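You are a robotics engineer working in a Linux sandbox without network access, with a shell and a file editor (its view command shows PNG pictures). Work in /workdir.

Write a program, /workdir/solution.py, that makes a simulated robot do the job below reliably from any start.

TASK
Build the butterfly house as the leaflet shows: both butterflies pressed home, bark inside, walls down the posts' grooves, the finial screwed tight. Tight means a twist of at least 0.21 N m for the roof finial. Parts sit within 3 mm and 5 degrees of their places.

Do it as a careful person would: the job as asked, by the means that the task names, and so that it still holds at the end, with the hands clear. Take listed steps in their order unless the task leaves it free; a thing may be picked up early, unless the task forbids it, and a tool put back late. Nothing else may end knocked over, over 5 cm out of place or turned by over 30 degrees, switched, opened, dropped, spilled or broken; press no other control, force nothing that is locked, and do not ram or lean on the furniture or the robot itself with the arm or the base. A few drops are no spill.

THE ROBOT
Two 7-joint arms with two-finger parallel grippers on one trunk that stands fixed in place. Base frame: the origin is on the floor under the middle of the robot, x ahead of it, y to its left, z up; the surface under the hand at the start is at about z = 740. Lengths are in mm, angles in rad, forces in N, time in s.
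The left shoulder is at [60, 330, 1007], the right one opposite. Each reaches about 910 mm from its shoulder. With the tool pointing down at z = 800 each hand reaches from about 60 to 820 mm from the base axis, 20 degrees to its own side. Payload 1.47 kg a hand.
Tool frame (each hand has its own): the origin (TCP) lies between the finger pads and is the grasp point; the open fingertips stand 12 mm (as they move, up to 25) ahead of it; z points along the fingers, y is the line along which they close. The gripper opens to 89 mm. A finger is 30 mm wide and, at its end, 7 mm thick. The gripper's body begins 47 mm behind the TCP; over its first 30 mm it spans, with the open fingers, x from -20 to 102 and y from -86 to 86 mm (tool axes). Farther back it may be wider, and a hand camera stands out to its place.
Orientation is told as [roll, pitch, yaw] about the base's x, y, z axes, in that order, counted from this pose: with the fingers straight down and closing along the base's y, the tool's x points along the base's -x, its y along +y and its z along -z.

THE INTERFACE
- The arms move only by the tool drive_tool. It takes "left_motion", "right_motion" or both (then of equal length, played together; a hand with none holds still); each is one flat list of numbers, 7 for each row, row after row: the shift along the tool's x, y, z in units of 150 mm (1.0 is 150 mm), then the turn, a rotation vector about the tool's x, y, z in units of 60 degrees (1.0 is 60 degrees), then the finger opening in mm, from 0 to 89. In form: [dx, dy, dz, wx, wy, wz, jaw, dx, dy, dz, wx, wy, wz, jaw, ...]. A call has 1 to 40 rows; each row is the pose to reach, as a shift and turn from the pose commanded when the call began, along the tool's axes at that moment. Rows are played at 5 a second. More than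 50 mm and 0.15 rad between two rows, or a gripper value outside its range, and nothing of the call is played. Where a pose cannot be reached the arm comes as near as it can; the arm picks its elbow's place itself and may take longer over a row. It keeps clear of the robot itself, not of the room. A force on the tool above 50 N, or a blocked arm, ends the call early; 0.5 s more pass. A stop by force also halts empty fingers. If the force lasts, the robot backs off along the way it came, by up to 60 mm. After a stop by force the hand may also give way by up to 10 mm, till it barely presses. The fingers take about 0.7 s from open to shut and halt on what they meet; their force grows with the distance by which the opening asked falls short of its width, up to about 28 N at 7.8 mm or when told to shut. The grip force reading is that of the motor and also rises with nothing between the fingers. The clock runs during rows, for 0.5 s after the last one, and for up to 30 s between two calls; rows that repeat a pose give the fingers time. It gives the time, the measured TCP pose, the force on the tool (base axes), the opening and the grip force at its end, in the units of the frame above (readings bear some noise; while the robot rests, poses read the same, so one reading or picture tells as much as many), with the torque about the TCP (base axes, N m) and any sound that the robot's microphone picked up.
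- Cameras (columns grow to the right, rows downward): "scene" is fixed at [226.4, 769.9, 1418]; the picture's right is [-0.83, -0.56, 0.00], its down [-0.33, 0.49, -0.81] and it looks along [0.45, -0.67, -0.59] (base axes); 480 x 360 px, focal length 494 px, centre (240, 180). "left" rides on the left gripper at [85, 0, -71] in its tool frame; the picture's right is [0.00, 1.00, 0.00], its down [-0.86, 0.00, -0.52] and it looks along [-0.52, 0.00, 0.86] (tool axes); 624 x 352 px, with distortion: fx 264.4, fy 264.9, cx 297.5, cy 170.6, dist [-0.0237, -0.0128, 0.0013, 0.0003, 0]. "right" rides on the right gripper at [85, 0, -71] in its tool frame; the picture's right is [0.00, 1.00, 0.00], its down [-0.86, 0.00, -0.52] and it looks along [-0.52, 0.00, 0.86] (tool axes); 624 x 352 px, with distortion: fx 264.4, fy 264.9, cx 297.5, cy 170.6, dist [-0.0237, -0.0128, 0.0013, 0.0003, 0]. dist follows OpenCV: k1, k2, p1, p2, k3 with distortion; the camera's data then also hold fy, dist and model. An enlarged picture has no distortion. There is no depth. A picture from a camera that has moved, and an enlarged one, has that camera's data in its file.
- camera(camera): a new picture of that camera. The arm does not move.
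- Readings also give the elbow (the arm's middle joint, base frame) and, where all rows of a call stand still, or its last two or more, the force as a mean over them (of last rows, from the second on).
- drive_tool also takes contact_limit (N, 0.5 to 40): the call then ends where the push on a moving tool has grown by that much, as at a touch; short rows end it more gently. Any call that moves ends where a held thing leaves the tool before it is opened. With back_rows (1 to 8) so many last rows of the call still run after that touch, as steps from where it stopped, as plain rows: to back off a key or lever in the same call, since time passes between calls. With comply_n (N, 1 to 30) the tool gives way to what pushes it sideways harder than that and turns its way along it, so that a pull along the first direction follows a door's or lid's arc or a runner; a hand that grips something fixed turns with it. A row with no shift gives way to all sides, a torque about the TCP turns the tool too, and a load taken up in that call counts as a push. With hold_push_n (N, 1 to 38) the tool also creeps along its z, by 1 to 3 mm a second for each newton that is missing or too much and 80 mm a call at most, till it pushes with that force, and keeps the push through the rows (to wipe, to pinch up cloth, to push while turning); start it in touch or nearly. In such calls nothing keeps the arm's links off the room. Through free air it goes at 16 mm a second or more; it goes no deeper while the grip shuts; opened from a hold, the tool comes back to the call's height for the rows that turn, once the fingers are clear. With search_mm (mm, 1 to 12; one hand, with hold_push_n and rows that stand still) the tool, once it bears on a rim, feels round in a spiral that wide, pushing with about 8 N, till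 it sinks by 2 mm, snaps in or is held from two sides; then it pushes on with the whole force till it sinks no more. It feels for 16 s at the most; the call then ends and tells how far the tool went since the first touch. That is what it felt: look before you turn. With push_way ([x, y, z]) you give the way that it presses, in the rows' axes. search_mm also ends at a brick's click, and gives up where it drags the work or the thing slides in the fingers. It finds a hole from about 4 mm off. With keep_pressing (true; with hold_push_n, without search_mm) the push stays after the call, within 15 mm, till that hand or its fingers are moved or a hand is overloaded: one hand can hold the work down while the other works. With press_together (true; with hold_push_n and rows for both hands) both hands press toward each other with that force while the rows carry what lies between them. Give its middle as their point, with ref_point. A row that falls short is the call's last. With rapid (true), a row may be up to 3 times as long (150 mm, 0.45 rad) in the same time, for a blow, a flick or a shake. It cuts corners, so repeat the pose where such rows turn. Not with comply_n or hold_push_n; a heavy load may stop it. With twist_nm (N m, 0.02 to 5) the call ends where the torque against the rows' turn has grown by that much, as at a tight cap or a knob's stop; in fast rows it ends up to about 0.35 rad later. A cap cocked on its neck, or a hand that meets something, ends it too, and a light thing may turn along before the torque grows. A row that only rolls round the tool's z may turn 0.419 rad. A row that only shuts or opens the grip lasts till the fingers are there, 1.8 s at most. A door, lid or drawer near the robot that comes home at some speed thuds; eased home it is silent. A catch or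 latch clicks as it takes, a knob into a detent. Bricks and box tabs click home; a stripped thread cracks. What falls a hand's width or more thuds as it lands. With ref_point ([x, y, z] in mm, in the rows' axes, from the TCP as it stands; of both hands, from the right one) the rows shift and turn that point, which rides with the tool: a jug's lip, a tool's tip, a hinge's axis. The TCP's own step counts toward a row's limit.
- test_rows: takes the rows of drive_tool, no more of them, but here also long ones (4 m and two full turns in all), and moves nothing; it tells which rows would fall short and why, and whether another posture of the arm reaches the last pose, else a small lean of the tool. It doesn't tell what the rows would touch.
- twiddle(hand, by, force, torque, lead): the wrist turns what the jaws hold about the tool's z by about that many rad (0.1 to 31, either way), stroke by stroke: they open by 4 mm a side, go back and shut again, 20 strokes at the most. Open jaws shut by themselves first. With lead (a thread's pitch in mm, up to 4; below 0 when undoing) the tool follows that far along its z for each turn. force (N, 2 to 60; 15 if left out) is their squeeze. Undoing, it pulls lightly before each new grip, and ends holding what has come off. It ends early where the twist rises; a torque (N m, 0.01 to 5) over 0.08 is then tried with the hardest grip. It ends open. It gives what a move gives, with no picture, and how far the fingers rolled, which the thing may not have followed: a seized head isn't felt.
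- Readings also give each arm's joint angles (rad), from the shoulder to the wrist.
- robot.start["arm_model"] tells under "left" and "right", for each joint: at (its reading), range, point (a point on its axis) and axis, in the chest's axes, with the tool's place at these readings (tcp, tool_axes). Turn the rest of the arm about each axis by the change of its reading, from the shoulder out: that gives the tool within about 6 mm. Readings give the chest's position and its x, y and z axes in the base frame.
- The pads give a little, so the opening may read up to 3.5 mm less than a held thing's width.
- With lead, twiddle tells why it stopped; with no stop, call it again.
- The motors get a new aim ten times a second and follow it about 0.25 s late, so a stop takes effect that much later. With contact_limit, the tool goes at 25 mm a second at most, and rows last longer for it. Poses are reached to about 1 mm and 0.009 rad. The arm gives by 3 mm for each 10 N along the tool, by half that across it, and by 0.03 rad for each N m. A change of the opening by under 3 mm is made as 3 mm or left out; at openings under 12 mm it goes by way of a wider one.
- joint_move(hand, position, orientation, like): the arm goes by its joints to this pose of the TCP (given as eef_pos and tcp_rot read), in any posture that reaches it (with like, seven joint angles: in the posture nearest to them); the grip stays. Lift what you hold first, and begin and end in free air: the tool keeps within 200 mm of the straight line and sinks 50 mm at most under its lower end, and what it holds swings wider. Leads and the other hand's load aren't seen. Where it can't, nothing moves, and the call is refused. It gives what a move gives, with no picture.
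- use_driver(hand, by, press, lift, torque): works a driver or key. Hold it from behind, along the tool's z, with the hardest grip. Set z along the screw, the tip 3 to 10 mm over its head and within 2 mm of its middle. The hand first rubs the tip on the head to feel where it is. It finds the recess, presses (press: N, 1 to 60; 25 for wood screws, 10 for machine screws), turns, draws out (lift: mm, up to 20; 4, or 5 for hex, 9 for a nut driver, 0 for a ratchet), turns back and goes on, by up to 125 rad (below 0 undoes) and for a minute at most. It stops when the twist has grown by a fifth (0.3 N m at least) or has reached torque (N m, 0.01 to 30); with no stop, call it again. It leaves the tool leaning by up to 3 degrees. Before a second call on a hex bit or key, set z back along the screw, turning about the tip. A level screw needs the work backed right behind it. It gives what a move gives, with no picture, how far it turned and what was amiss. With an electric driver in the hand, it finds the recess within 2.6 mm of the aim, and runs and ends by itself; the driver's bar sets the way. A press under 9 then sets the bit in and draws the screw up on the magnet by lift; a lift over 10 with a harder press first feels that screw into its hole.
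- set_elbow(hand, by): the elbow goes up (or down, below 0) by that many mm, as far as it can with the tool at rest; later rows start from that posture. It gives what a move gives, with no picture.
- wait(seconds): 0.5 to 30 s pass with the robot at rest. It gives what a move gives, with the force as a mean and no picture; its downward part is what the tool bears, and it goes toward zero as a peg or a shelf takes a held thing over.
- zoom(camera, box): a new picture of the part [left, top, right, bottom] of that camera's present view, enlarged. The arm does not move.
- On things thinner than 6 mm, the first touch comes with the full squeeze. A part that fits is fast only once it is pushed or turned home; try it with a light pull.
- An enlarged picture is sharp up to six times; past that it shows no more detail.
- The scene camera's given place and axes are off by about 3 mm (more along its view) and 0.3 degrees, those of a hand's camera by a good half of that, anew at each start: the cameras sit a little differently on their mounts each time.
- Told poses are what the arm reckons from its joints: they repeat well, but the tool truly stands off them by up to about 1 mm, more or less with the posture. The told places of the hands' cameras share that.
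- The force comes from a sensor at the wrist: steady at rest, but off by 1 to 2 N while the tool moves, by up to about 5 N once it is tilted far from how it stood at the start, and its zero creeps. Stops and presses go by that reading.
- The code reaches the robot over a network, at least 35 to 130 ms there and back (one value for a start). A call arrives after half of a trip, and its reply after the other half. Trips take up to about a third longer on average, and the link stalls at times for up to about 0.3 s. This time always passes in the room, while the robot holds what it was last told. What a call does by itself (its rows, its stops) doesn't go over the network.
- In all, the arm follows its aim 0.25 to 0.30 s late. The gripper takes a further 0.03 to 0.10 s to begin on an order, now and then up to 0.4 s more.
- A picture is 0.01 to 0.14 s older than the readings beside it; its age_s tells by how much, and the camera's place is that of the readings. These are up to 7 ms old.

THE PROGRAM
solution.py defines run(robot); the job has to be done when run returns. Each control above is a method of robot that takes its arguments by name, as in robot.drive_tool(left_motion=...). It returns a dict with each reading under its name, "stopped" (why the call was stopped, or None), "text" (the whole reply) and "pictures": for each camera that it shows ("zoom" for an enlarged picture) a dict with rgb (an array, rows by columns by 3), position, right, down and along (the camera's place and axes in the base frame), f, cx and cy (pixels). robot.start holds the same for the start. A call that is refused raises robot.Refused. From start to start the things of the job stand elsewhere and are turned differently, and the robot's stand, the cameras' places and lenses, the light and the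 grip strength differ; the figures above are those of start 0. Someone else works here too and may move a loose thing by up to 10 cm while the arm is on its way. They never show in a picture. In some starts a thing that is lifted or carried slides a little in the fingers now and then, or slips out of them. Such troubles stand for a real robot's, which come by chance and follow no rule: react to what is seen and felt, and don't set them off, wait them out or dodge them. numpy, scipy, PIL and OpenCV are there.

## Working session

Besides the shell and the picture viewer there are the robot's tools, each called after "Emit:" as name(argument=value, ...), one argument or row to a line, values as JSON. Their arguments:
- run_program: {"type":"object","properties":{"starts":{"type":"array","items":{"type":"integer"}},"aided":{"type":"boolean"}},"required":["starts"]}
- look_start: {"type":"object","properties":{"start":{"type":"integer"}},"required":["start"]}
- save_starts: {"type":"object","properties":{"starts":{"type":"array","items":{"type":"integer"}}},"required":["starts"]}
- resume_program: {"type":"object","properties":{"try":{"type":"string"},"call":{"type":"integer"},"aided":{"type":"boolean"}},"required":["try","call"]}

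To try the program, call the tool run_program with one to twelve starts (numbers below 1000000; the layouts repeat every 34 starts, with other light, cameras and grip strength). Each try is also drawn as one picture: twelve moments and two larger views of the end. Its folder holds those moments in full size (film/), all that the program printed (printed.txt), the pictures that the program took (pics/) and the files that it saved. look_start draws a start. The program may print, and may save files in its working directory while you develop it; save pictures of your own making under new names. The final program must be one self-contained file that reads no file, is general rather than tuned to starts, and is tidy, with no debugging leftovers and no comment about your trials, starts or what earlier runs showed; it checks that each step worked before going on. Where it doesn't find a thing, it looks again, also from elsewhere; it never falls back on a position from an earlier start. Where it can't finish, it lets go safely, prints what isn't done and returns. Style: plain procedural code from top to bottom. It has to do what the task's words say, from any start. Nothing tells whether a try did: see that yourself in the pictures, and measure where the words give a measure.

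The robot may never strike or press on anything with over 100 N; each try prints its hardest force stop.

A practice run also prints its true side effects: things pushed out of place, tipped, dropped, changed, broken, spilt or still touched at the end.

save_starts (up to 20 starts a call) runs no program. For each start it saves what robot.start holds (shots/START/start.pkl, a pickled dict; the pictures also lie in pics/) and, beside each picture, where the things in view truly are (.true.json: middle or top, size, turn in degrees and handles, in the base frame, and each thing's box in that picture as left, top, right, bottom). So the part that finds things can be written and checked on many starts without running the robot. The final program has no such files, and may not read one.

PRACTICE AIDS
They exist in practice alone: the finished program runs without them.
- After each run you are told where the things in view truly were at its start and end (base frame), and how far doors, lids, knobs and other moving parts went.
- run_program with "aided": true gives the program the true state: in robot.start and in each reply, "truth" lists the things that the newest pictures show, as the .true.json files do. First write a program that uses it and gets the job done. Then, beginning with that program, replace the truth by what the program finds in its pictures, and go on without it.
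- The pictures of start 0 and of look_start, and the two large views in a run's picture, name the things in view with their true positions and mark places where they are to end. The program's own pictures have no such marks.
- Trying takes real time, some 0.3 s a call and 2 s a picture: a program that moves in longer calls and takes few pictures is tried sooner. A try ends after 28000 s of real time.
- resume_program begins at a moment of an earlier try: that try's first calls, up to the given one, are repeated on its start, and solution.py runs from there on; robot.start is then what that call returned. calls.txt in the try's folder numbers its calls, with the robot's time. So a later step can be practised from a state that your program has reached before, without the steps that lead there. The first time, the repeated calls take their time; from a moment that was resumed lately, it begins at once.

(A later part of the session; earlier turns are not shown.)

```bash
cd /workdir && wc -l src/*.py && cat src/a_shapes.py src/b_arms.py
```

```text
   339 src/a_shapes.py
   302 src/b_arms.py
   192 src/c_fit.py
   247 src/d_robot.py
   373 src/e_find.py
   312 src/f_plan.py
   330 src/g_hands.py
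   294 src/h_build.py
  2389 total
"""Builds the butterfly house that the leaflet shows.

Lengths are in mm. A pose is a 4 x 4 matrix. Every thing is modelled by convex solids; the same
models serve to find it in pictures and to keep the arms clear of it.
"""
import contextlib
import functools
import itertools

import cv2
import numpy as np
from scipy.sparse.csgraph import dijkstra
from scipy.spatial import ConvexHull
from scipy.spatial.transform import Rotation

DEG = np.pi / 180
X, Y, Z = np.eye(3)
HANDS = ("left", "right")
RNG = np.random.default_rng(0)
EDGE_DATA = ("edge", "along", "n1", "n2", "smooth")


# ---------------------------------------------------------------- poses

def pose(place=(0, 0, 0), turn=None):
    T = np.eye(4)
    T[:3, 3] = place
    if turn is not None:
        T[:3, :3] = turn
    return T


def rot(vector):
    return Rotation.from_rotvec(vector).as_matrix()


def rotvec(R):
    return Rotation.from_matrix(R[:3, :3]).as_rotvec()


def yawed(degrees, place=(0, 0, 0)):
    return pose(place, rot(Z * degrees * DEG))


def inv(T):
    return pose(-T[:3, :3].T @ T[:3, 3], T[:3, :3].T)


def at(T, points):
    return np.asarray(points, float) @ T[:3, :3].T + T[:3, 3]


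def shifted(T, by):
    return pose(T[:3, 3] + by, T[:3, :3])


def turned(T, vector, about):
    R = rot(vector)
    return pose(about - R @ about, R) @ T


def norm(v):
    return np.linalg.norm(v, axis=-1)


def unit(v):
    return v / np.maximum(norm(v), 1e-9)[..., None]


def apart(A, B):
    """Distance and angle (degrees) between two poses."""
    return norm(A[:3, 3] - B[:3, 3]), norm(rotvec(inv(A) @ B)) / DEG


# ---------------------------------------------------------------- shapes

def solid(points, colour=None):
    """A convex solid: its face planes, triangles and creases."""
    points = np.array(points, float)
    hull = ConvexHull(points)
    normals = hull.equations[:, :3]
    creases = [(*points[np.delete(hull.simplices[i], k)], normals[i], normals[j])
               for i, others in enumerate(hull.neighbors) for k, j in enumerate(others)
               if i < j and normals[i] @ normals[j] < 0.99999]
    first = np.unique(hull.equations.round(4) + 0.0, axis=0, return_index=True)[1]
    return dict(points=points, colour=colour, planes=hull.equations[first], normals=normals,
                triangles=points[hull.simplices], creases=creases, low=points.min(0), high=points.max(0))


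def box(xs, ys, zs, colour=None):
    return solid(list(itertools.product(xs, ys, zs)), colour)


def taper(levels, colour=None, centre=(0, 0)):
    """A stack of rectangles, each given as (z, half length, half width)."""
    return solid([(centre[0] + i * a, centre[1] + j * b, z)
                  for z, a, b in levels for i in (-1, 1) for j in (-1, 1)], colour)


def lathe(levels, colour=None, centre=(0, 0), sides=24):
    """A stack of circles, each given as (z, radius)."""
    angles = np.arange(sides) * 2 * np.pi / sides
    grow = 1 / np.cos(np.pi / sides / 1.25)
    return solid([(centre[0] + grow * r * np.cos(a), centre[1] + grow * r * np.sin(a), z)
                  for z, r in levels for a in angles], colour)


def outside(piece, points):
    """How far points lie outside a solid (below zero: inside)."""
    return (points @ piece["planes"][:, :3].T + piece["planes"][:, 3]).max(-1)


def filled(solids, cuts, points):
    full = np.any([outside(s, points) < 0 for s in solids], axis=0)
    return full & ~np.any([outside(c, points) < 0.01 for c in cuts], axis=0) if cuts else full


def shape(solids, cuts=(), step=1.0):
    """A thing's model: solids less cuts, with points along its edges and points on its skin."""
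    rows = []
    for piece in list(solids) + list(cuts):
        for a, b, n1, n2 in piece["creases"]:
            count = max(1, round(norm(b - a) / step))
            rows += [(a + (b - a) * (k + 0.5) / count, (b - a) / count, n1, n2) for k in range(count)]
    point, along, n1, n2 = np.array(rows).transpose(1, 0, 2)
    angles = (np.arange(16) + 0.37) * np.pi / 8
    ring = n1[:, None] * np.cos(angles)[:, None] + np.cross(unit(along), n1)[:, None] * np.sin(angles)[:, None]
    share = filled(solids, cuts, point[:, None] + 0.2 * ring).mean(1)
    smooth = (n1 * n2).sum(1) > np.cos(24 * DEG)
    keep = (share > 0) & (share < 1) & (smooth | (share != 0.5))
    triangles = np.concatenate([s["triangles"] for s in solids])
    areas = norm(np.cross(triangles[:, 1] - triangles[:, 0], triangles[:, 2] - triangles[:, 0])) / 2
    pick = RNG.choice(len(areas), 1500, p=areas / areas.sum())
    skin = (triangles[pick] * RNG.dirichlet([1, 1, 1], len(pick))[..., None]).sum(1)
    normal = np.concatenate([s["normals"] for s in solids])[pick]
    colour = np.array([s["colour"] for s in solids for _ in s["triangles"]])[pick]
    bare = ~filled(solids, (), skin + 0.1 * normal)
    corners = np.concatenate([s["points"] for s in solids])
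    return dict(solids=solids, edge=point[keep], along=along[keep], n1=n1[keep], n2=n2[keep], smooth=smooth[keep],
                skin=skin[bare], normal=normal[bare], colour=colour[bare], area=np.full(bare.sum(), areas.sum() / len(pick)),
                corners=corners, middle=(corners.min(0) + corners.max(0)) / 2, size=norm(np.ptp(corners, axis=0)))


def merged(members):
    """One model of several, each given with its pose."""
    model = {key: np.concatenate([at(T, m[key]) for m, T in members]) for key in ("edge", "skin", "corners")}
    model.update({key: np.concatenate([m[key] @ T[:3, :3].T for m, T in members]) for key in ("along", "n1", "n2", "normal")})
    model.update({key: np.concatenate([m[key] for m, T in members]) for key in ("smooth", "colour", "area")})
    model["solids"] = [solid(at(T, s["points"]), s["colour"]) for m, T in members for s in m["solids"]]
    return dict(model, middle=members[0][0]["middle"], size=norm(np.ptp(model["corners"], axis=0)))


def slot(x, y, length, width, zs):
    return box((x - length / 2, x + length / 2), (y - width / 2, y + width / 2), zs)


def floor_shape():
    cuts = [slot(x, y, 12.6, 12.6, (8, 20)) for x in (-45, 45) for y in (-45, 45)]
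    cuts += [slot(x, 0, 11, 41, (10, 20)) for x in (-19, 19)]
    cuts += [lathe([(8, r), (20, r)], centre=c) for r, c in ((15.5, (0, -98)), (4.2, (-52, -108)), (4.2, (52, -108)))]
    return shape([box((-72, 72), (-132, 66), (0, 20), "cedar"), lathe([(20, 3), (244, 3)], "cedar", sides=16)], cuts)


def post_shape():
    grooves = [[(x, y * w, z) for x in (4, 10) for y in (-1, 1) for z, w in levels]
               for levels in (((11, 3.5), (155, 3.5)), ((155, 3.5), (161, 5.4)))]
    cuts = [solid(np.array(g)[:, order]) for g in grooves for order in ([0, 1, 2], [1, 0, 2])]
    return shape([taper([(11, 10, 10), (161, 10, 10)], "ivory"),
                  taper([(0, 3.5, 3.5), (3, 6, 6), (11, 6, 6)], "ivory")], cuts)


def wall_shape(colour, openings):
    cuts = [solid([(x + 4 * np.cos(a), y, 78 + (half - 4) * np.sign(np.sin(a)) + 4 * np.sin(a))
                   for a in np.arange(7.5, 360, 15) * DEG for y in (-3, 3)]) for x, half in openings]
    return shape([taper([(0, 38, 2), (3, 40, 3), (146, 40, 3), (149, 38, 2)], colour)], cuts)


def butterfly_shape(colour, notch, fore, hind):
    wings = [solid([(side * x, y, z + 0.25 * x) for x, y in [(1.5, 0), notch] + outline for z in (49.8, 52.8)], colour)
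             for outline in (fore, hind) for side in (-1, 1)]
    return shape([lathe([(0, 2.7), (1.3, 4), (11, 4)], "pine"), lathe([(11, 6.7), (15, 6.7)], "green"),
                  lathe([(15, 3.8), (38.9, 3.8)], "green"), box((-7, 7), (-11.8, 11.8), (38.9, 51.5), "black")] + wings,
                 step=0.6)


def rack_shape(length, width, cuts):
    return shape([taper([(0, length / 2, width / 2), (20, length / 2, width / 2)], "slate")], cuts)


POST_SEATS = (-75, -25, 25, 75)
WALL_SEATS = ((-52, -50), (52, -50), (-52, 50), (52, 50))
BARK_SEATS = (-90, -40)
STEM_SEATS = (18, 85)
SHAPES = {
    "floor": floor_shape(),
    "post": post_shape(),
    "back wall": wall_shape("pink", []),
    "side wall": wall_shape("teal", [(0, 38)]),
    "front wall": wall_shape("yellow", [(-21, 32), (0, 46), (21, 32)]),
    "bark": shape([taper([(0, 18.5, 3.5), (2.5, 20, 5), (122.5, 20, 5), (125, 18.5, 3.5)], "brown")]),
    "roof": shape([taper([(6, 74, 74), (10, 74, 74), (47, 16, 16)], "red"), taper([(47, 16, 16), (69, 16, 16)], "ivory"),
                   taper([(0, 64, 64), (6, 64, 64)], "ivory")], [slot(0, 0, 7.4, 7.4, (47, 69))]),
    "cup": shape([lathe([(0, 13.4), (2.5, 15), (28, 15)], "copper", sides=32)],
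                 [lathe([(4, 12.8), (28, 12.8)], sides=32)], 0.6),
    "finial": shape([lathe([(0, 14.3), (20, 14.3), (26, 10), (33, 3.8)], "brown", sides=32),
                     lathe([(33, 3.8), (40, 2)], "brown", sides=16)], [lathe([(0, 3.5), (12, 3.5)])], 0.6),
    "orange butterfly": butterfly_shape("orange", (17.5, 0.7),
                                        [(22.8, 7.5), (24.7, 16), (21.9, 20.1), (13, 18.1), (4.3, 10.6)],
                                        [(19.9, -5), (18.5, -12.7), (12, -17.8), (5.9, -14.5), (2.2, -8)]),
    "blue butterfly": butterfly_shape("blue", (15.2, 0.1),
                                      [(20, 1.5), (23.9, 7), (23, 13.3), (17.7, 17.2), (9.7, 16.4), (3.9, 11.4)],
                                      [(19.9, -4.5), (19.4, -11), (13.4, -15.7), (6.4, -14.1), (2.3, -8)]),
    "leaflet": shape([solid([(x + 0.5 * up, y, 0.866 * up) for x in (0, 200) for y in (-900, 900) for up in (0, 310)],
                            "paper")], step=50),
    "post rack": rack_shape(200, 56, [slot(x, 0, 13, 13, (8, 20)) for x in POST_SEATS]),
    "wall rack": rack_shape(210, 140, [slot(x, y, 82.5, 7.2, (6, 20)) for x, y in WALL_SEATS]),
    "bark rack": rack_shape(230, 70, [slot(x, 0, 11.5, 41.5, (8, 20)) for x in BARK_SEATS]
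                            + [lathe([(8, 4.7), (20, 4.7)], centre=(x, 0)) for x in STEM_SEATS]),
    "haze": shape([box((380, 1100), (-900, 900), (700, 985), "paper")], step=200),
    "wrist": shape([taper([(-250, 52, 52), (-150, 45, 45)], "ivory")], step=10),
    "hand": shape([box((-58, 108), (-86, 86), (-150, -45), "black"), box((-20, 20), (-64, 64), (-45, 25), "black")], step=10),
    "whirl": shape([lathe([(25, 36), (-58, 75)], "black"), lathe([(-58, 115), (-150, 115)], "black")], step=10),
    "forearm": shape([taper([(-330, 55, 55), (50, 55, 55)], "ivory", (-15, 0))], step=10),
}


def tip_reach(gap):
    """How far the fingertips stand ahead of the TCP at this opening."""
    return np.sqrt(52 ** 2 - (gap / 2 - 9) ** 2) - 26.5


def finger_solids(gap):
    """Pads, their backs and the linkage, in the tool's frame."""
    half, tip = gap / 2, tip_reach(gap)
    elbow = [np.interp(gap, (0, 10, 30, 60, 89), v) for v in ((52, 57.5, 66, 77.5, 86), (-39.5, -42, -49, -58, -71))]
    pieces = [[(x, half + y, tip + z) for x, z in ((-16, -42), (16, -42), (-16, -3), (16, -3), (-13, 0), (13, 0))
               for y in (0, 6.6)],
              [(x, half + y, tip + z) for x, z in ((-8.5, -42), (8.5, -42), (-8.5, -15), (8.5, -15), (-4, -10.3), (4, -10.3))
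               for y in (6.6, 13.4)],
              [(x, y, z) for x in (-15, 15) for y, z in ((half + 2, tip - 42), (half + 16, tip - 42), (10, -55), (40, -55))],
              [(x, y, z) for x in (-8, 8) for y, z in ((half + 16, tip - 42), (elbow[0], elbow[1] + 4),
                                                       (elbow[0], elbow[1] - 4), (40, elbow[1] - 26))]]
    return [solid(np.array(p) * (1, side, 1), "black") for p in pieces for side in (-1, 1)]


# ---------------------------------------------------------------- the things of the job

WALLS = ("side wall", "back wall", "front wall")
BUTTERFLIES = ("orange butterfly", "blue butterfly")
SMALL = ("cup", "finial", *BUTTERFLIES)
LONG = ("post", "bark", *WALLS)
SYMMETRY = {**dict.fromkeys(WALLS, 2), "bark": 2, "roof": 4, "cup": 12, "finial": 12}
# For each rack: the kinds that a seat takes, and where such a part sits.
SEATS = {"post rack": [(("post",), pose((x, 0, 9))) for x in POST_SEATS],
         "wall rack": [(WALLS, pose((x, y, 6.5))) for x, y in WALL_SEATS],
         "bark rack": [(("bark",), yawed(90, (x, 0, 8))) for x in BARK_SEATS]
         + [(BUTTERFLIES, pose((x, 0, 9))) for x in STEM_SEATS]}
STOCK = {"wall rack": ["side wall", "front wall", "back wall", "side wall"], "bark rack": ["bark"] * 2, "post rack": ["post"] * 4}
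BIG = ("floor", "roof", *SEATS)
# How a loose part may rest: its tilt and its roll about its own axis.
RESTS = {"cup": ((0, 0), (90, 0), (180, 0)), "finial": ((91, 0), (0, 0), (122, 0)),
         "post": ((90, 0), (0, 0)), "bark": ((90, 0), (90, 90), (0, 0)), **dict.fromkeys(WALLS, ((90, 0), (90, 90), (0, 0))),
         **dict.fromkeys(BUTTERFLIES, ((80, 0), (75, 180), (70, 90), (70, -90), (180, 0)))}
# The leaflet's steps. A seat: the kind of part, its pose on the floor and how deep it goes in.
STEPS = (
    [("cup", pose((0, -98, 8)), 12), ("orange butterfly", pose((-52, -108, 9.5)), 11), ("blue butterfly", pose((52, -108, 9.5)), 11)],
    [("bark", yawed(90, (x, 0, 8)), 12) for x in (-19, 19)],
    [("post", yawed(yaw) @ pose((-45, -45, 9)), 11) for yaw in (0, 90, 180, 270)],
    [("side wall", yawed(90, (x, 0, 20)), 150) for x in (-45, 45)] + [("back wall", pose((0, 45, 20)), 150)],
    [("front wall", pose((0, -45, 20)), 150)],
    [("roof", pose((0, 0, 163)), 81)],
    [("finial", pose((0, 0, 233)), 11)],
)
NOW = {}


def add_thing(kind, T=None, base=None, seat=None):
    NOW["things"].append(dict(kind=kind, pose=T, base=base, seat=seat, held=None, done=False, failed=(), sunk=0, was=None))
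    return NOW["things"][-1]


def things_of(*kinds):
    return [t for t in NOW["things"] if t["kind"] in kinds]


def members(base):
    return [t for t in NOW["things"] if base is not None and t["base"] is base]


def obstacles(*but):
    return [t for t in NOW["things"] if t["pose"] is not None and not (t["base"] or t)["held"] and not t["held"]
            and not any(t is b for b in but)]


def load(hand):
    return next((t for t in NOW["things"] if t["held"] == hand), None)


def set_pose(thing, T):
    """Notes where a thing is; whatever sits in it goes along."""
    for member in members(thing):
        member["pose"] = None if T is None else T @ member["seat"]
    thing["pose"] = T


def seat_in(thing, base, T):
    thing.update(base=base, seat=inv(base["pose"]) @ T if base else None, held=None)
    set_pose(thing, T)


def lose(thing):
    thing.update(held=None, base=None, done=False, was=thing["pose"])
    set_pose(thing, None)


def model_of(thing):
    """A thing's model, together with whatever sits in it."""
    parts = [(SHAPES[t["kind"]], t["seat"]) for t in members(thing)]
    return merged([(SHAPES[thing["kind"]], np.eye(4))] + parts) if parts else SHAPES[thing["kind"]]
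< truncated lines 330-356 >
...0]), "right": np.array([60, -330, 1007.0])}
SIDE = {"left": 1, "right": -1}
SIGNS = {"left": np.array([-1, 1, -1, 1, -1, 1, -1.0]), "right": np.ones(7)}
LOWEST = np.array([-3.054, -2.024, -3.054, 0.5, -3.054, -1.658, -3.054])
HIGHEST = np.array([3.054, 2.059, 3.054, 3.0, 3.054, 2.4, 3.054])
UPPER_ARM, FOREARM, WRIST = np.array([[52.5, 0, 293], [-77.5, 0, 342.5], [-76, 0, 97]])
FLANGE = yawed(180, (0, 0, 150))
DOWN = np.diag([-1.0, 1, -1])
CAMERA = pose((85, 0, -70.5), np.array([[0, 1, 0], [-0.855, 0, -0.5186], [-0.5186, 0, 0.855]]).T)
HOUSING = [taper([(-47, 21, 49), (-105, 30, 49), (-150, 37.5, 38)]), box((-58, -30), (-16, 16), (-122, -85)),
           solid(at(CAMERA, list(itertools.product((-15, 15), (-15, 15), (-30, -1))))),
           solid([(x, y, z) for x, z in ((30, -112), (30, -148), (104, -100), (88, -88)) for y in (-12, 12)])]
LINK_BALLS = ((4, np.outer(np.arange(-300, 1, 50), Z), 60), (5, np.array([[-40, 0, 0]]), 62),
              (6, np.outer(np.arange(-135, -20, 22), Z), 52))
# The searches for a way, in their order: the room that is wanted, the kind of search and its effort.
SEARCHES = ((25, "vias", 0), (25, "level", 0), (25, "vias", 30), (16, "level", 0), (16, "vias", 30), (16, "trees", 200),
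            (9, "level", 0), (9, "trees", 300), (4, "trees", 500))


def spin(axis, angle):
    """Turns about the y axis (1) or the z axis (2) by an array of angles."""
    i, j = (axis + 1) % 3, (axis + 2) % 3
    R = np.zeros(np.shape(angle) + (3, 3))
    R[..., axis, axis] = 1
    R[..., i, i] = R[..., j, j] = np.cos(angle)
    R[..., j, i] = np.sin(angle)
    R[..., i, j] = -R[..., j, i]
    return R


def forward(hand, q):
    """The poses of the seven joints and of the tool, for one posture or for many."""
    q = np.asarray(q) * SIGNS[hand]
    frames = [pose(SHOULDER[hand])]
    for k, offset in enumerate((0, 0, 0, UPPER_ARM, FOREARM, 0, WRIST)):
        link = np.zeros(q.shape[:-1] + (4, 4))
        link[..., :3, :3], link[..., :3, 3], link[..., 3, 3] = spin(2 - k % 2, q[..., k]), offset, 1
        frames.append(frames[-1] @ link)
    return frames[1:] + [frames[-1] @ FLANGE]


def postures(hand, T):
    """The postures that bring the tool to a pose, sampled along the last joint."""
    q7 = np.linspace(-2.9, 2.9, 120)
    flange = T @ inv(FLANGE)
    R6 = flange[:3, :3] @ spin(2, -q7)
    wrist = flange[:3, 3] - R6 @ WRIST - SHOULDER[hand]
    cosine = (norm(wrist) ** 2 - norm(UPPER_ARM) ** 2 - norm(FOREARM) ** 2) / (2 * norm(UPPER_ARM) * norm(FOREARM))
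    q7, R6, wrist, cosine = (v[np.abs(cosine) < 1] for v in (q7, R6, wrist, cosine))
    q4 = np.arccos(cosine) + np.arccos(unit(UPPER_ARM) @ unit(FOREARM))
    seen4, seen6 = UPPER_ARM @ spin(1, q4) + FOREARM, np.einsum("nij,ni->nj", R6, wrist)
    cosine = seen4[:, 2] / np.hypot(seen6[:, 0], seen6[:, 2])
    q7, R6, q4, seen4, seen6, cosine = (v[np.abs(cosine) < 1] for v in (q7, R6, q4, seen4, seen6, cosine))
    q6 = -np.arccos(cosine) - np.arctan2(seen6[:, 0], seen6[:, 2])
    seen5 = np.einsum("nij,nj->ni", spin(1, q6), seen6)
    q5 = np.arctan2(seen4[:, 1], seen4[:, 0]) - np.arctan2(seen5[:, 1], seen5[:, 0])
    R3 = R6 @ spin(1, -q6) @ spin(2, -q5) @ spin(1, -q4)
    q1, q2, q3 = np.arctan2(R3[:, 1, 2], R3[:, 0, 2]), np.arccos(R3[:, 2, 2].clip(-1, 1)), np.arctan2(R3[:, 2, 1], -R3[:, 2, 0])
    Q = np.r_[np.c_[q1, q2, q3, q4, q5, q6, q7], np.c_[q1 + np.pi, -q2, q3 + np.pi, q4, q5, q6, q7]]
    return ((Q + np.pi) % (2 * np.pi) - np.pi) * SIGNS[hand]


def strain(Q):
    """How awkward postures are: near a joint's end, stretched, twisted or with a straight wrist."""
    spare = np.minimum(Q - LOWEST, HIGHEST - Q)
    cost = 12 * (np.maximum(0.5 - spare, 0) ** 2).sum(-1) + 0.25 * (Q[..., [0, 2, 4]] ** 2).sum(-1)
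    return np.where((spare.min(-1) > 0.15) & (Q[..., 5] > 0.25), cost + np.maximum(0.6 - Q[..., 5], 0), np.inf)


def follow(hand, Q, T):
    """The postures that the arm takes on a short straight way from the postures Q to the pose T (nan: none)."""
    for _ in range(12):
        frames = forward(hand, Q)
        tool = frames[7]
        miss = np.c_[(T[:3, 3] - tool[:, :3, 3]) / 300,
                     Rotation.from_matrix(T[:3, :3] @ tool[:, :3, :3].transpose(0, 2, 1)).as_rotvec()]
        if norm(miss).max() < 1e-3:
            break
        axes = np.stack([frames[k][:, :3, 2 - k % 2] for k in range(7)], 1) * SIGNS[hand][:, None]
        arms = np.stack([tool[:, :3, 3] - frames[k][:, :3, 3] for k in range(7)], 1)
        rates = np.concatenate([np.cross(axes, arms) / 300, axes], 2)
        step = (rates @ np.linalg.solve(rates.transpose(0, 2, 1) @ rates + 1e-4 * np.eye(6), miss[..., None]))[..., 0]
        Q = Q + step / np.maximum(1, norm(step) / 0.25)[:, None]
    return np.where(norm(miss)[:, None] < 2e-3, Q, np.nan)


def dots(solids, spacing):
    """Points spread over the skins of solids, their corners among them."""
    points = [s["points"] for s in solids]
    for triangle in np.concatenate([s["triangles"] for s in solids]):
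        n = int(norm(triangle - np.roll(triangle, 1, 0)).max() * 1.5 / spacing) + 1
        points.append(np.array([(i, j, n - i - j) for i in range(n + 1) for j in range(n + 1 - i)]) / n @ triangle)
    points = np.concatenate(points)
    return points[np.sort(np.unique(np.rint(points / spacing), axis=0, return_index=True)[1])]


@functools.cache
def gripper_solids(gap):
    return finger_solids(gap) + HOUSING


@functools.cache
def gripper_balls(gap, coarse=False):
    """Points on the gripper and between its fingers, with the room that each needs around it."""
    solids = gripper_solids(gap)
    groups = ((solids[:8], 14, 3), (solids[8:], 22, 8)) if coarse else ((solids[:4], 6, 1), (solids[4:], 12, 5))
    between = [(x, 0, z, 1) for x in (-15, 0, 15) for z in (-20, -30, -40)]
    return np.concatenate([np.c_[points, np.full(len(points), room)]
                           for group, spacing, room in groups for points in [dots(group, spacing)]] + [between])


@functools.cache
def part_balls(kind):
    points = dots(SHAPES[kind]["solids"], 5 + SHAPES[kind]["size"] / 30)
    return np.c_[points, np.zeros(len(points))]


def placed(T, balls):
    """Balls (x, y, z, radius) as carried by one pose or by many."""
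    centres = balls[:, :3] @ np.swapaxes(T[..., :3, :3], -1, -2) + T[..., None, :3, 3]
    return np.concatenate([centres, np.broadcast_to(balls[:, 3:], centres.shape[:-1] + (1,))], -1)


def link_balls(frames):
    return np.concatenate([placed(frames[k], np.c_[points, np.full(len(points), radius)])
                           for k, points, radius in LINK_BALLS], -2)


def clearance(balls, things, enough=25.0, table=TABLE):
    """The least room between each set of balls and the table or the things. The thin rod counts as thicker."""
    flat = balls.reshape(-1, 4)
    room = np.minimum(flat[:, 2] - flat[:, 3] - table, enough)
    low, high = (flat[:, :3] - flat[:, 3:] - enough).T.copy(), (flat[:, :3] + flat[:, 3:] + enough).T.copy()
    for thing in things:
        model = SHAPES[thing["kind"]]
        corners = at(thing["pose"], model["corners"])
        near = np.flatnonzero(low[2] < corners[:, 2].max())
        for k in (0, 1):
            near = near[(low[k, near] < corners[:, k].max()) & (high[k, near] > corners[:, k].min())]
        if len(near):
            local = at(inv(thing["pose"]), flat[near, :3])
            for piece in model["solids"]:
                radius = flat[near, 3] + 6 * (np.sort(piece["high"] - piece["low"])[1] < 7)
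                beyond = norm(local - local.clip(piece["low"], piece["high"]))
                close = beyond - radius < room[near]
                distance = outside(piece, local[close])
                distance = np.where(distance > 0, np.maximum(distance, beyond[close]), distance) - radius[close]
                room[near[close]] = np.minimum(room[near[close]], distance)
    return room.reshape(balls.shape[:-1]).min(-1)


def within_reach(hand, poses):
    return all(norm(at(T, (0, 0, -247)) - SHOULDER[hand]) < 720 and SIDE[hand] * T[1, 3] > -270 for T in poses)


def reach(hand, poses, things):
    """The easiest postures for straight moves from the first of the poses to each other one, and their strain."""
    if not within_reach(hand, poses):
        return None
    Q = postures(hand, poses[0])
    cost = strain(Q)
    if not np.isfinite(cost).any():
        return None
    Q = Q[np.argsort(cost)[:min(np.isfinite(cost).sum(), 25):3]]
    Q = np.stack([Q] + [follow(hand, Q, T) for T in poses[1:]], 1)
    Q = Q[np.isfinite(strain(Q)).all(1)]
    if len(Q):
        Q = Q[clearance(link_balls(forward(hand, Q)), things, 10.0).min(1) > 5]
    if not len(Q):
        return None
    cost = strain(Q).max(1)
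    return Q[cost.argmin()], cost.min()


def joint_distance(a, b):
    return norm((a - b) * (1.5, 1.5, 1, 1.2, 0.6, 0.6, 0.4))


def nudged(hand, q, by, yaw=0.0):
    """The posture that an arm takes when its tool shifts and turns by so much, or None if that is too awkward."""
    T = forward(hand, q)[7]
    q = follow(hand, q[None], shifted(turned(T, yaw * Z, T[:3, 3]), by))[0]
    return q if np.isfinite(strain(q)) else None


def grow_way(hand, start, goal, free_share, tries):
    """Grows a tree of postures from each end until the two meet. Returns the postures on that way."""
    trees = [[[start]], [[goal]]]
    for k in range(tries):
        own, other = trees[k % 2], trees[1 - k % 2]
        if k % 6 < 4:
            by = RNG.normal((0, 0, 40), 70) if k % 5 else RNG.uniform(20, 150) * Z
            target = nudged(hand, own[RNG.integers(len(own))][-1], by, RNG.normal(0, 0.5) * (k % 5 > 2))
        else:
            target = start + RNG.random() * (goal - start) + RNG.normal(size=7) * RNG.uniform(0.1, 0.7)
        for tree in (own, other) if target is not None and np.isfinite(strain(target)) else ():
            path = min(tree, key=lambda path: joint_distance(path[-1], target))
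            share = free_share(path[-1], target)
            if share < 1:
                target = path[-1] + 0.75 * share * (target - path[-1])
                if joint_distance(path[-1], target) < 0.05:
                    break
            tree.append(path + [target])
            if share == 1 and tree is other:
                return trees[0][-1] + trees[1][-1][-2::-1]
    return []


def shortest_way(nodes, penalties, free_share, free, tries):
    """The cheapest free way from the first of these postures to the last one. Some pairs are known to be free."""
    length = joint_distance(nodes[:, None], nodes) + penalties + penalties[:, None]
    for _ in range(tries):
        before = dijkstra(length, indices=len(nodes) - 1, return_predecessors=True)[1]
        if before[0] < 0:
            break
        route = [0]
        while route[-1] != len(nodes) - 1:
            route.append(before[route[-1]])
        steps = list(zip(route, route[1:]))
        for a, b in steps[-1:] + steps[:-1]:
            if (a, b) not in free and free_share(nodes[a], nodes[b]) < 1:
                length[a, b] = length[b, a] = 0
                break
            free.add((a, b))
        else:
            return nodes[route]
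    return None


def level_ways(hand, start, goal):
    """Ways on which the tool rises, goes across and turns about the vertical alone, then sinks; the lowest first."""
    A, B = forward(hand, np.array([start, goal]))[7]
    R, across = B[:3, :3] @ A[:3, :3].T, (B - A)[:3, 3] * (1, 1, 0)
    yaw = np.arctan2(R[1, 0] - R[0, 1], R[0, 0] + R[1, 1])
    turn = min((yaw, yaw - 2 * np.pi * np.sign(yaw)), key=lambda turn: abs(abs(turn) - abs(goal[6] - start[6])))
    turns, shifts = int(abs(turn) / 0.45) + 1, int(norm(across) / 120) + 1
    turning, shifting = [(0 * Z, turn / turns)] * turns, [(across / shifts, 0)] * shifts
    both = [(across / max(turns, shifts), turn / max(turns, shifts))] * max(turns, shifts)
    for lift, steps in itertools.product((0, 40, 80, 120, 160), (both, shifting + turning, turning + shifting)):
        way = [start]
        for step in [((max(0, (B - A)[2, 3]) + lift) * Z, 0)] + steps:
            way.append(nudged(hand, way[-1], *step))
            if way[-1] is None:
                break
        else:
            yield way + [goal]


def find_way(hand, start, goal, groups, things, sway=None, tries=len(SEARCHES)):
    """Postures to pass on a free way to a goal, with these groups of balls riding on the tool.

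    With a sway there is a load: it goes low over the bench, and tilts by at most so many degrees more than it has to."""
    ends = forward(hand, np.array([start, goal]))[7]

    def tilts(tools):
        return np.arccos((tools[:, 2, :3] @ ends[:, 2, :3].T).clip(-1, 1)).sum(1) / DEG / 2

    def room(Q):
        frames = forward(hand, Q)
        tools, riding = frames[7], [placed(frames[7], balls) for balls in groups]
        front = tools[:, 0, 3] - 355 - 3 * wanted if sway else riding[0][..., 0].min(1) - 240
        spare = np.stack([clearance(balls, things, 40.0) for balls in riding + [link_balls(frames)]] + [front], 1)
        if sway:
            spare[(tilts(tools) > tilts(ends)[0] + sway) | (tools[:, 2, 3] > max(1100, *ends[:, 2, 3]) + 90)] = -np.inf
        return tools, spare

    def free_share(a, b):
        swing = norm(forward(hand, a)[7][:3, 3] - forward(hand, b)[7][:3, 3]) + 200 * np.abs(a - b).max()
        tools, spare = room(np.linspace(a, b, int(swing / 14) + 3))
        far = norm(tools[:, None, :3, 3] - ends[:, :3, 3])[..., None]
        free = (spare > np.minimum(wanted, (np.minimum(room_at_ends, wanted) - 3 + wanted / 120 * far).min(1))).all(1)
        return 1 if free.all() else max(0, free.argmin() - 1) / len(free)

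    vias = []
    for wanted, search, count in SEARCHES[:tries]:
        room_at_ends = room(np.array([start, goal]))[1]
        for (T, q), k in itertools.product(zip(ends, (start, goal)), range(count * (search == "vias"))):
            aside = RNG.normal(size=3) * (60, 60, 0) * (k % 3) - RNG.uniform(0, 80) * T[:3, 2] * (k % 2)
            via = nudged(hand, q, 240 * ((0.618 * k + wanted / 50) % 1) ** 1.5 * Z + aside)
            if via is not None and room(via[None])[1].min() > wanted:
                vias.append(via)
        if search == "vias":
            nodes = [start, *vias, goal]
        elif search == "trees":
            nodes = grow_way(hand, start, goal, free_share, count)
        else:
            nodes = next((way for way in (level_ways(hand, start, goal) if sway else ())
                          if all(free_share(a, b) == 1 for a, b in zip(way, way[1:]))), [])
        if nodes:
            nodes = np.array(nodes)
            height = (forward(hand, nodes)[7][:, 2, 3] - ends[:, 2, 3].max()).clip(0) * bool(sway)
            free = set() if search == "vias" else {(k, k + 1) for k in range(len(nodes))}
            way = shortest_way(nodes, 0.2 + height / 120, free_share, free, 200)
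            if way is not None:
                return way
    return None
```

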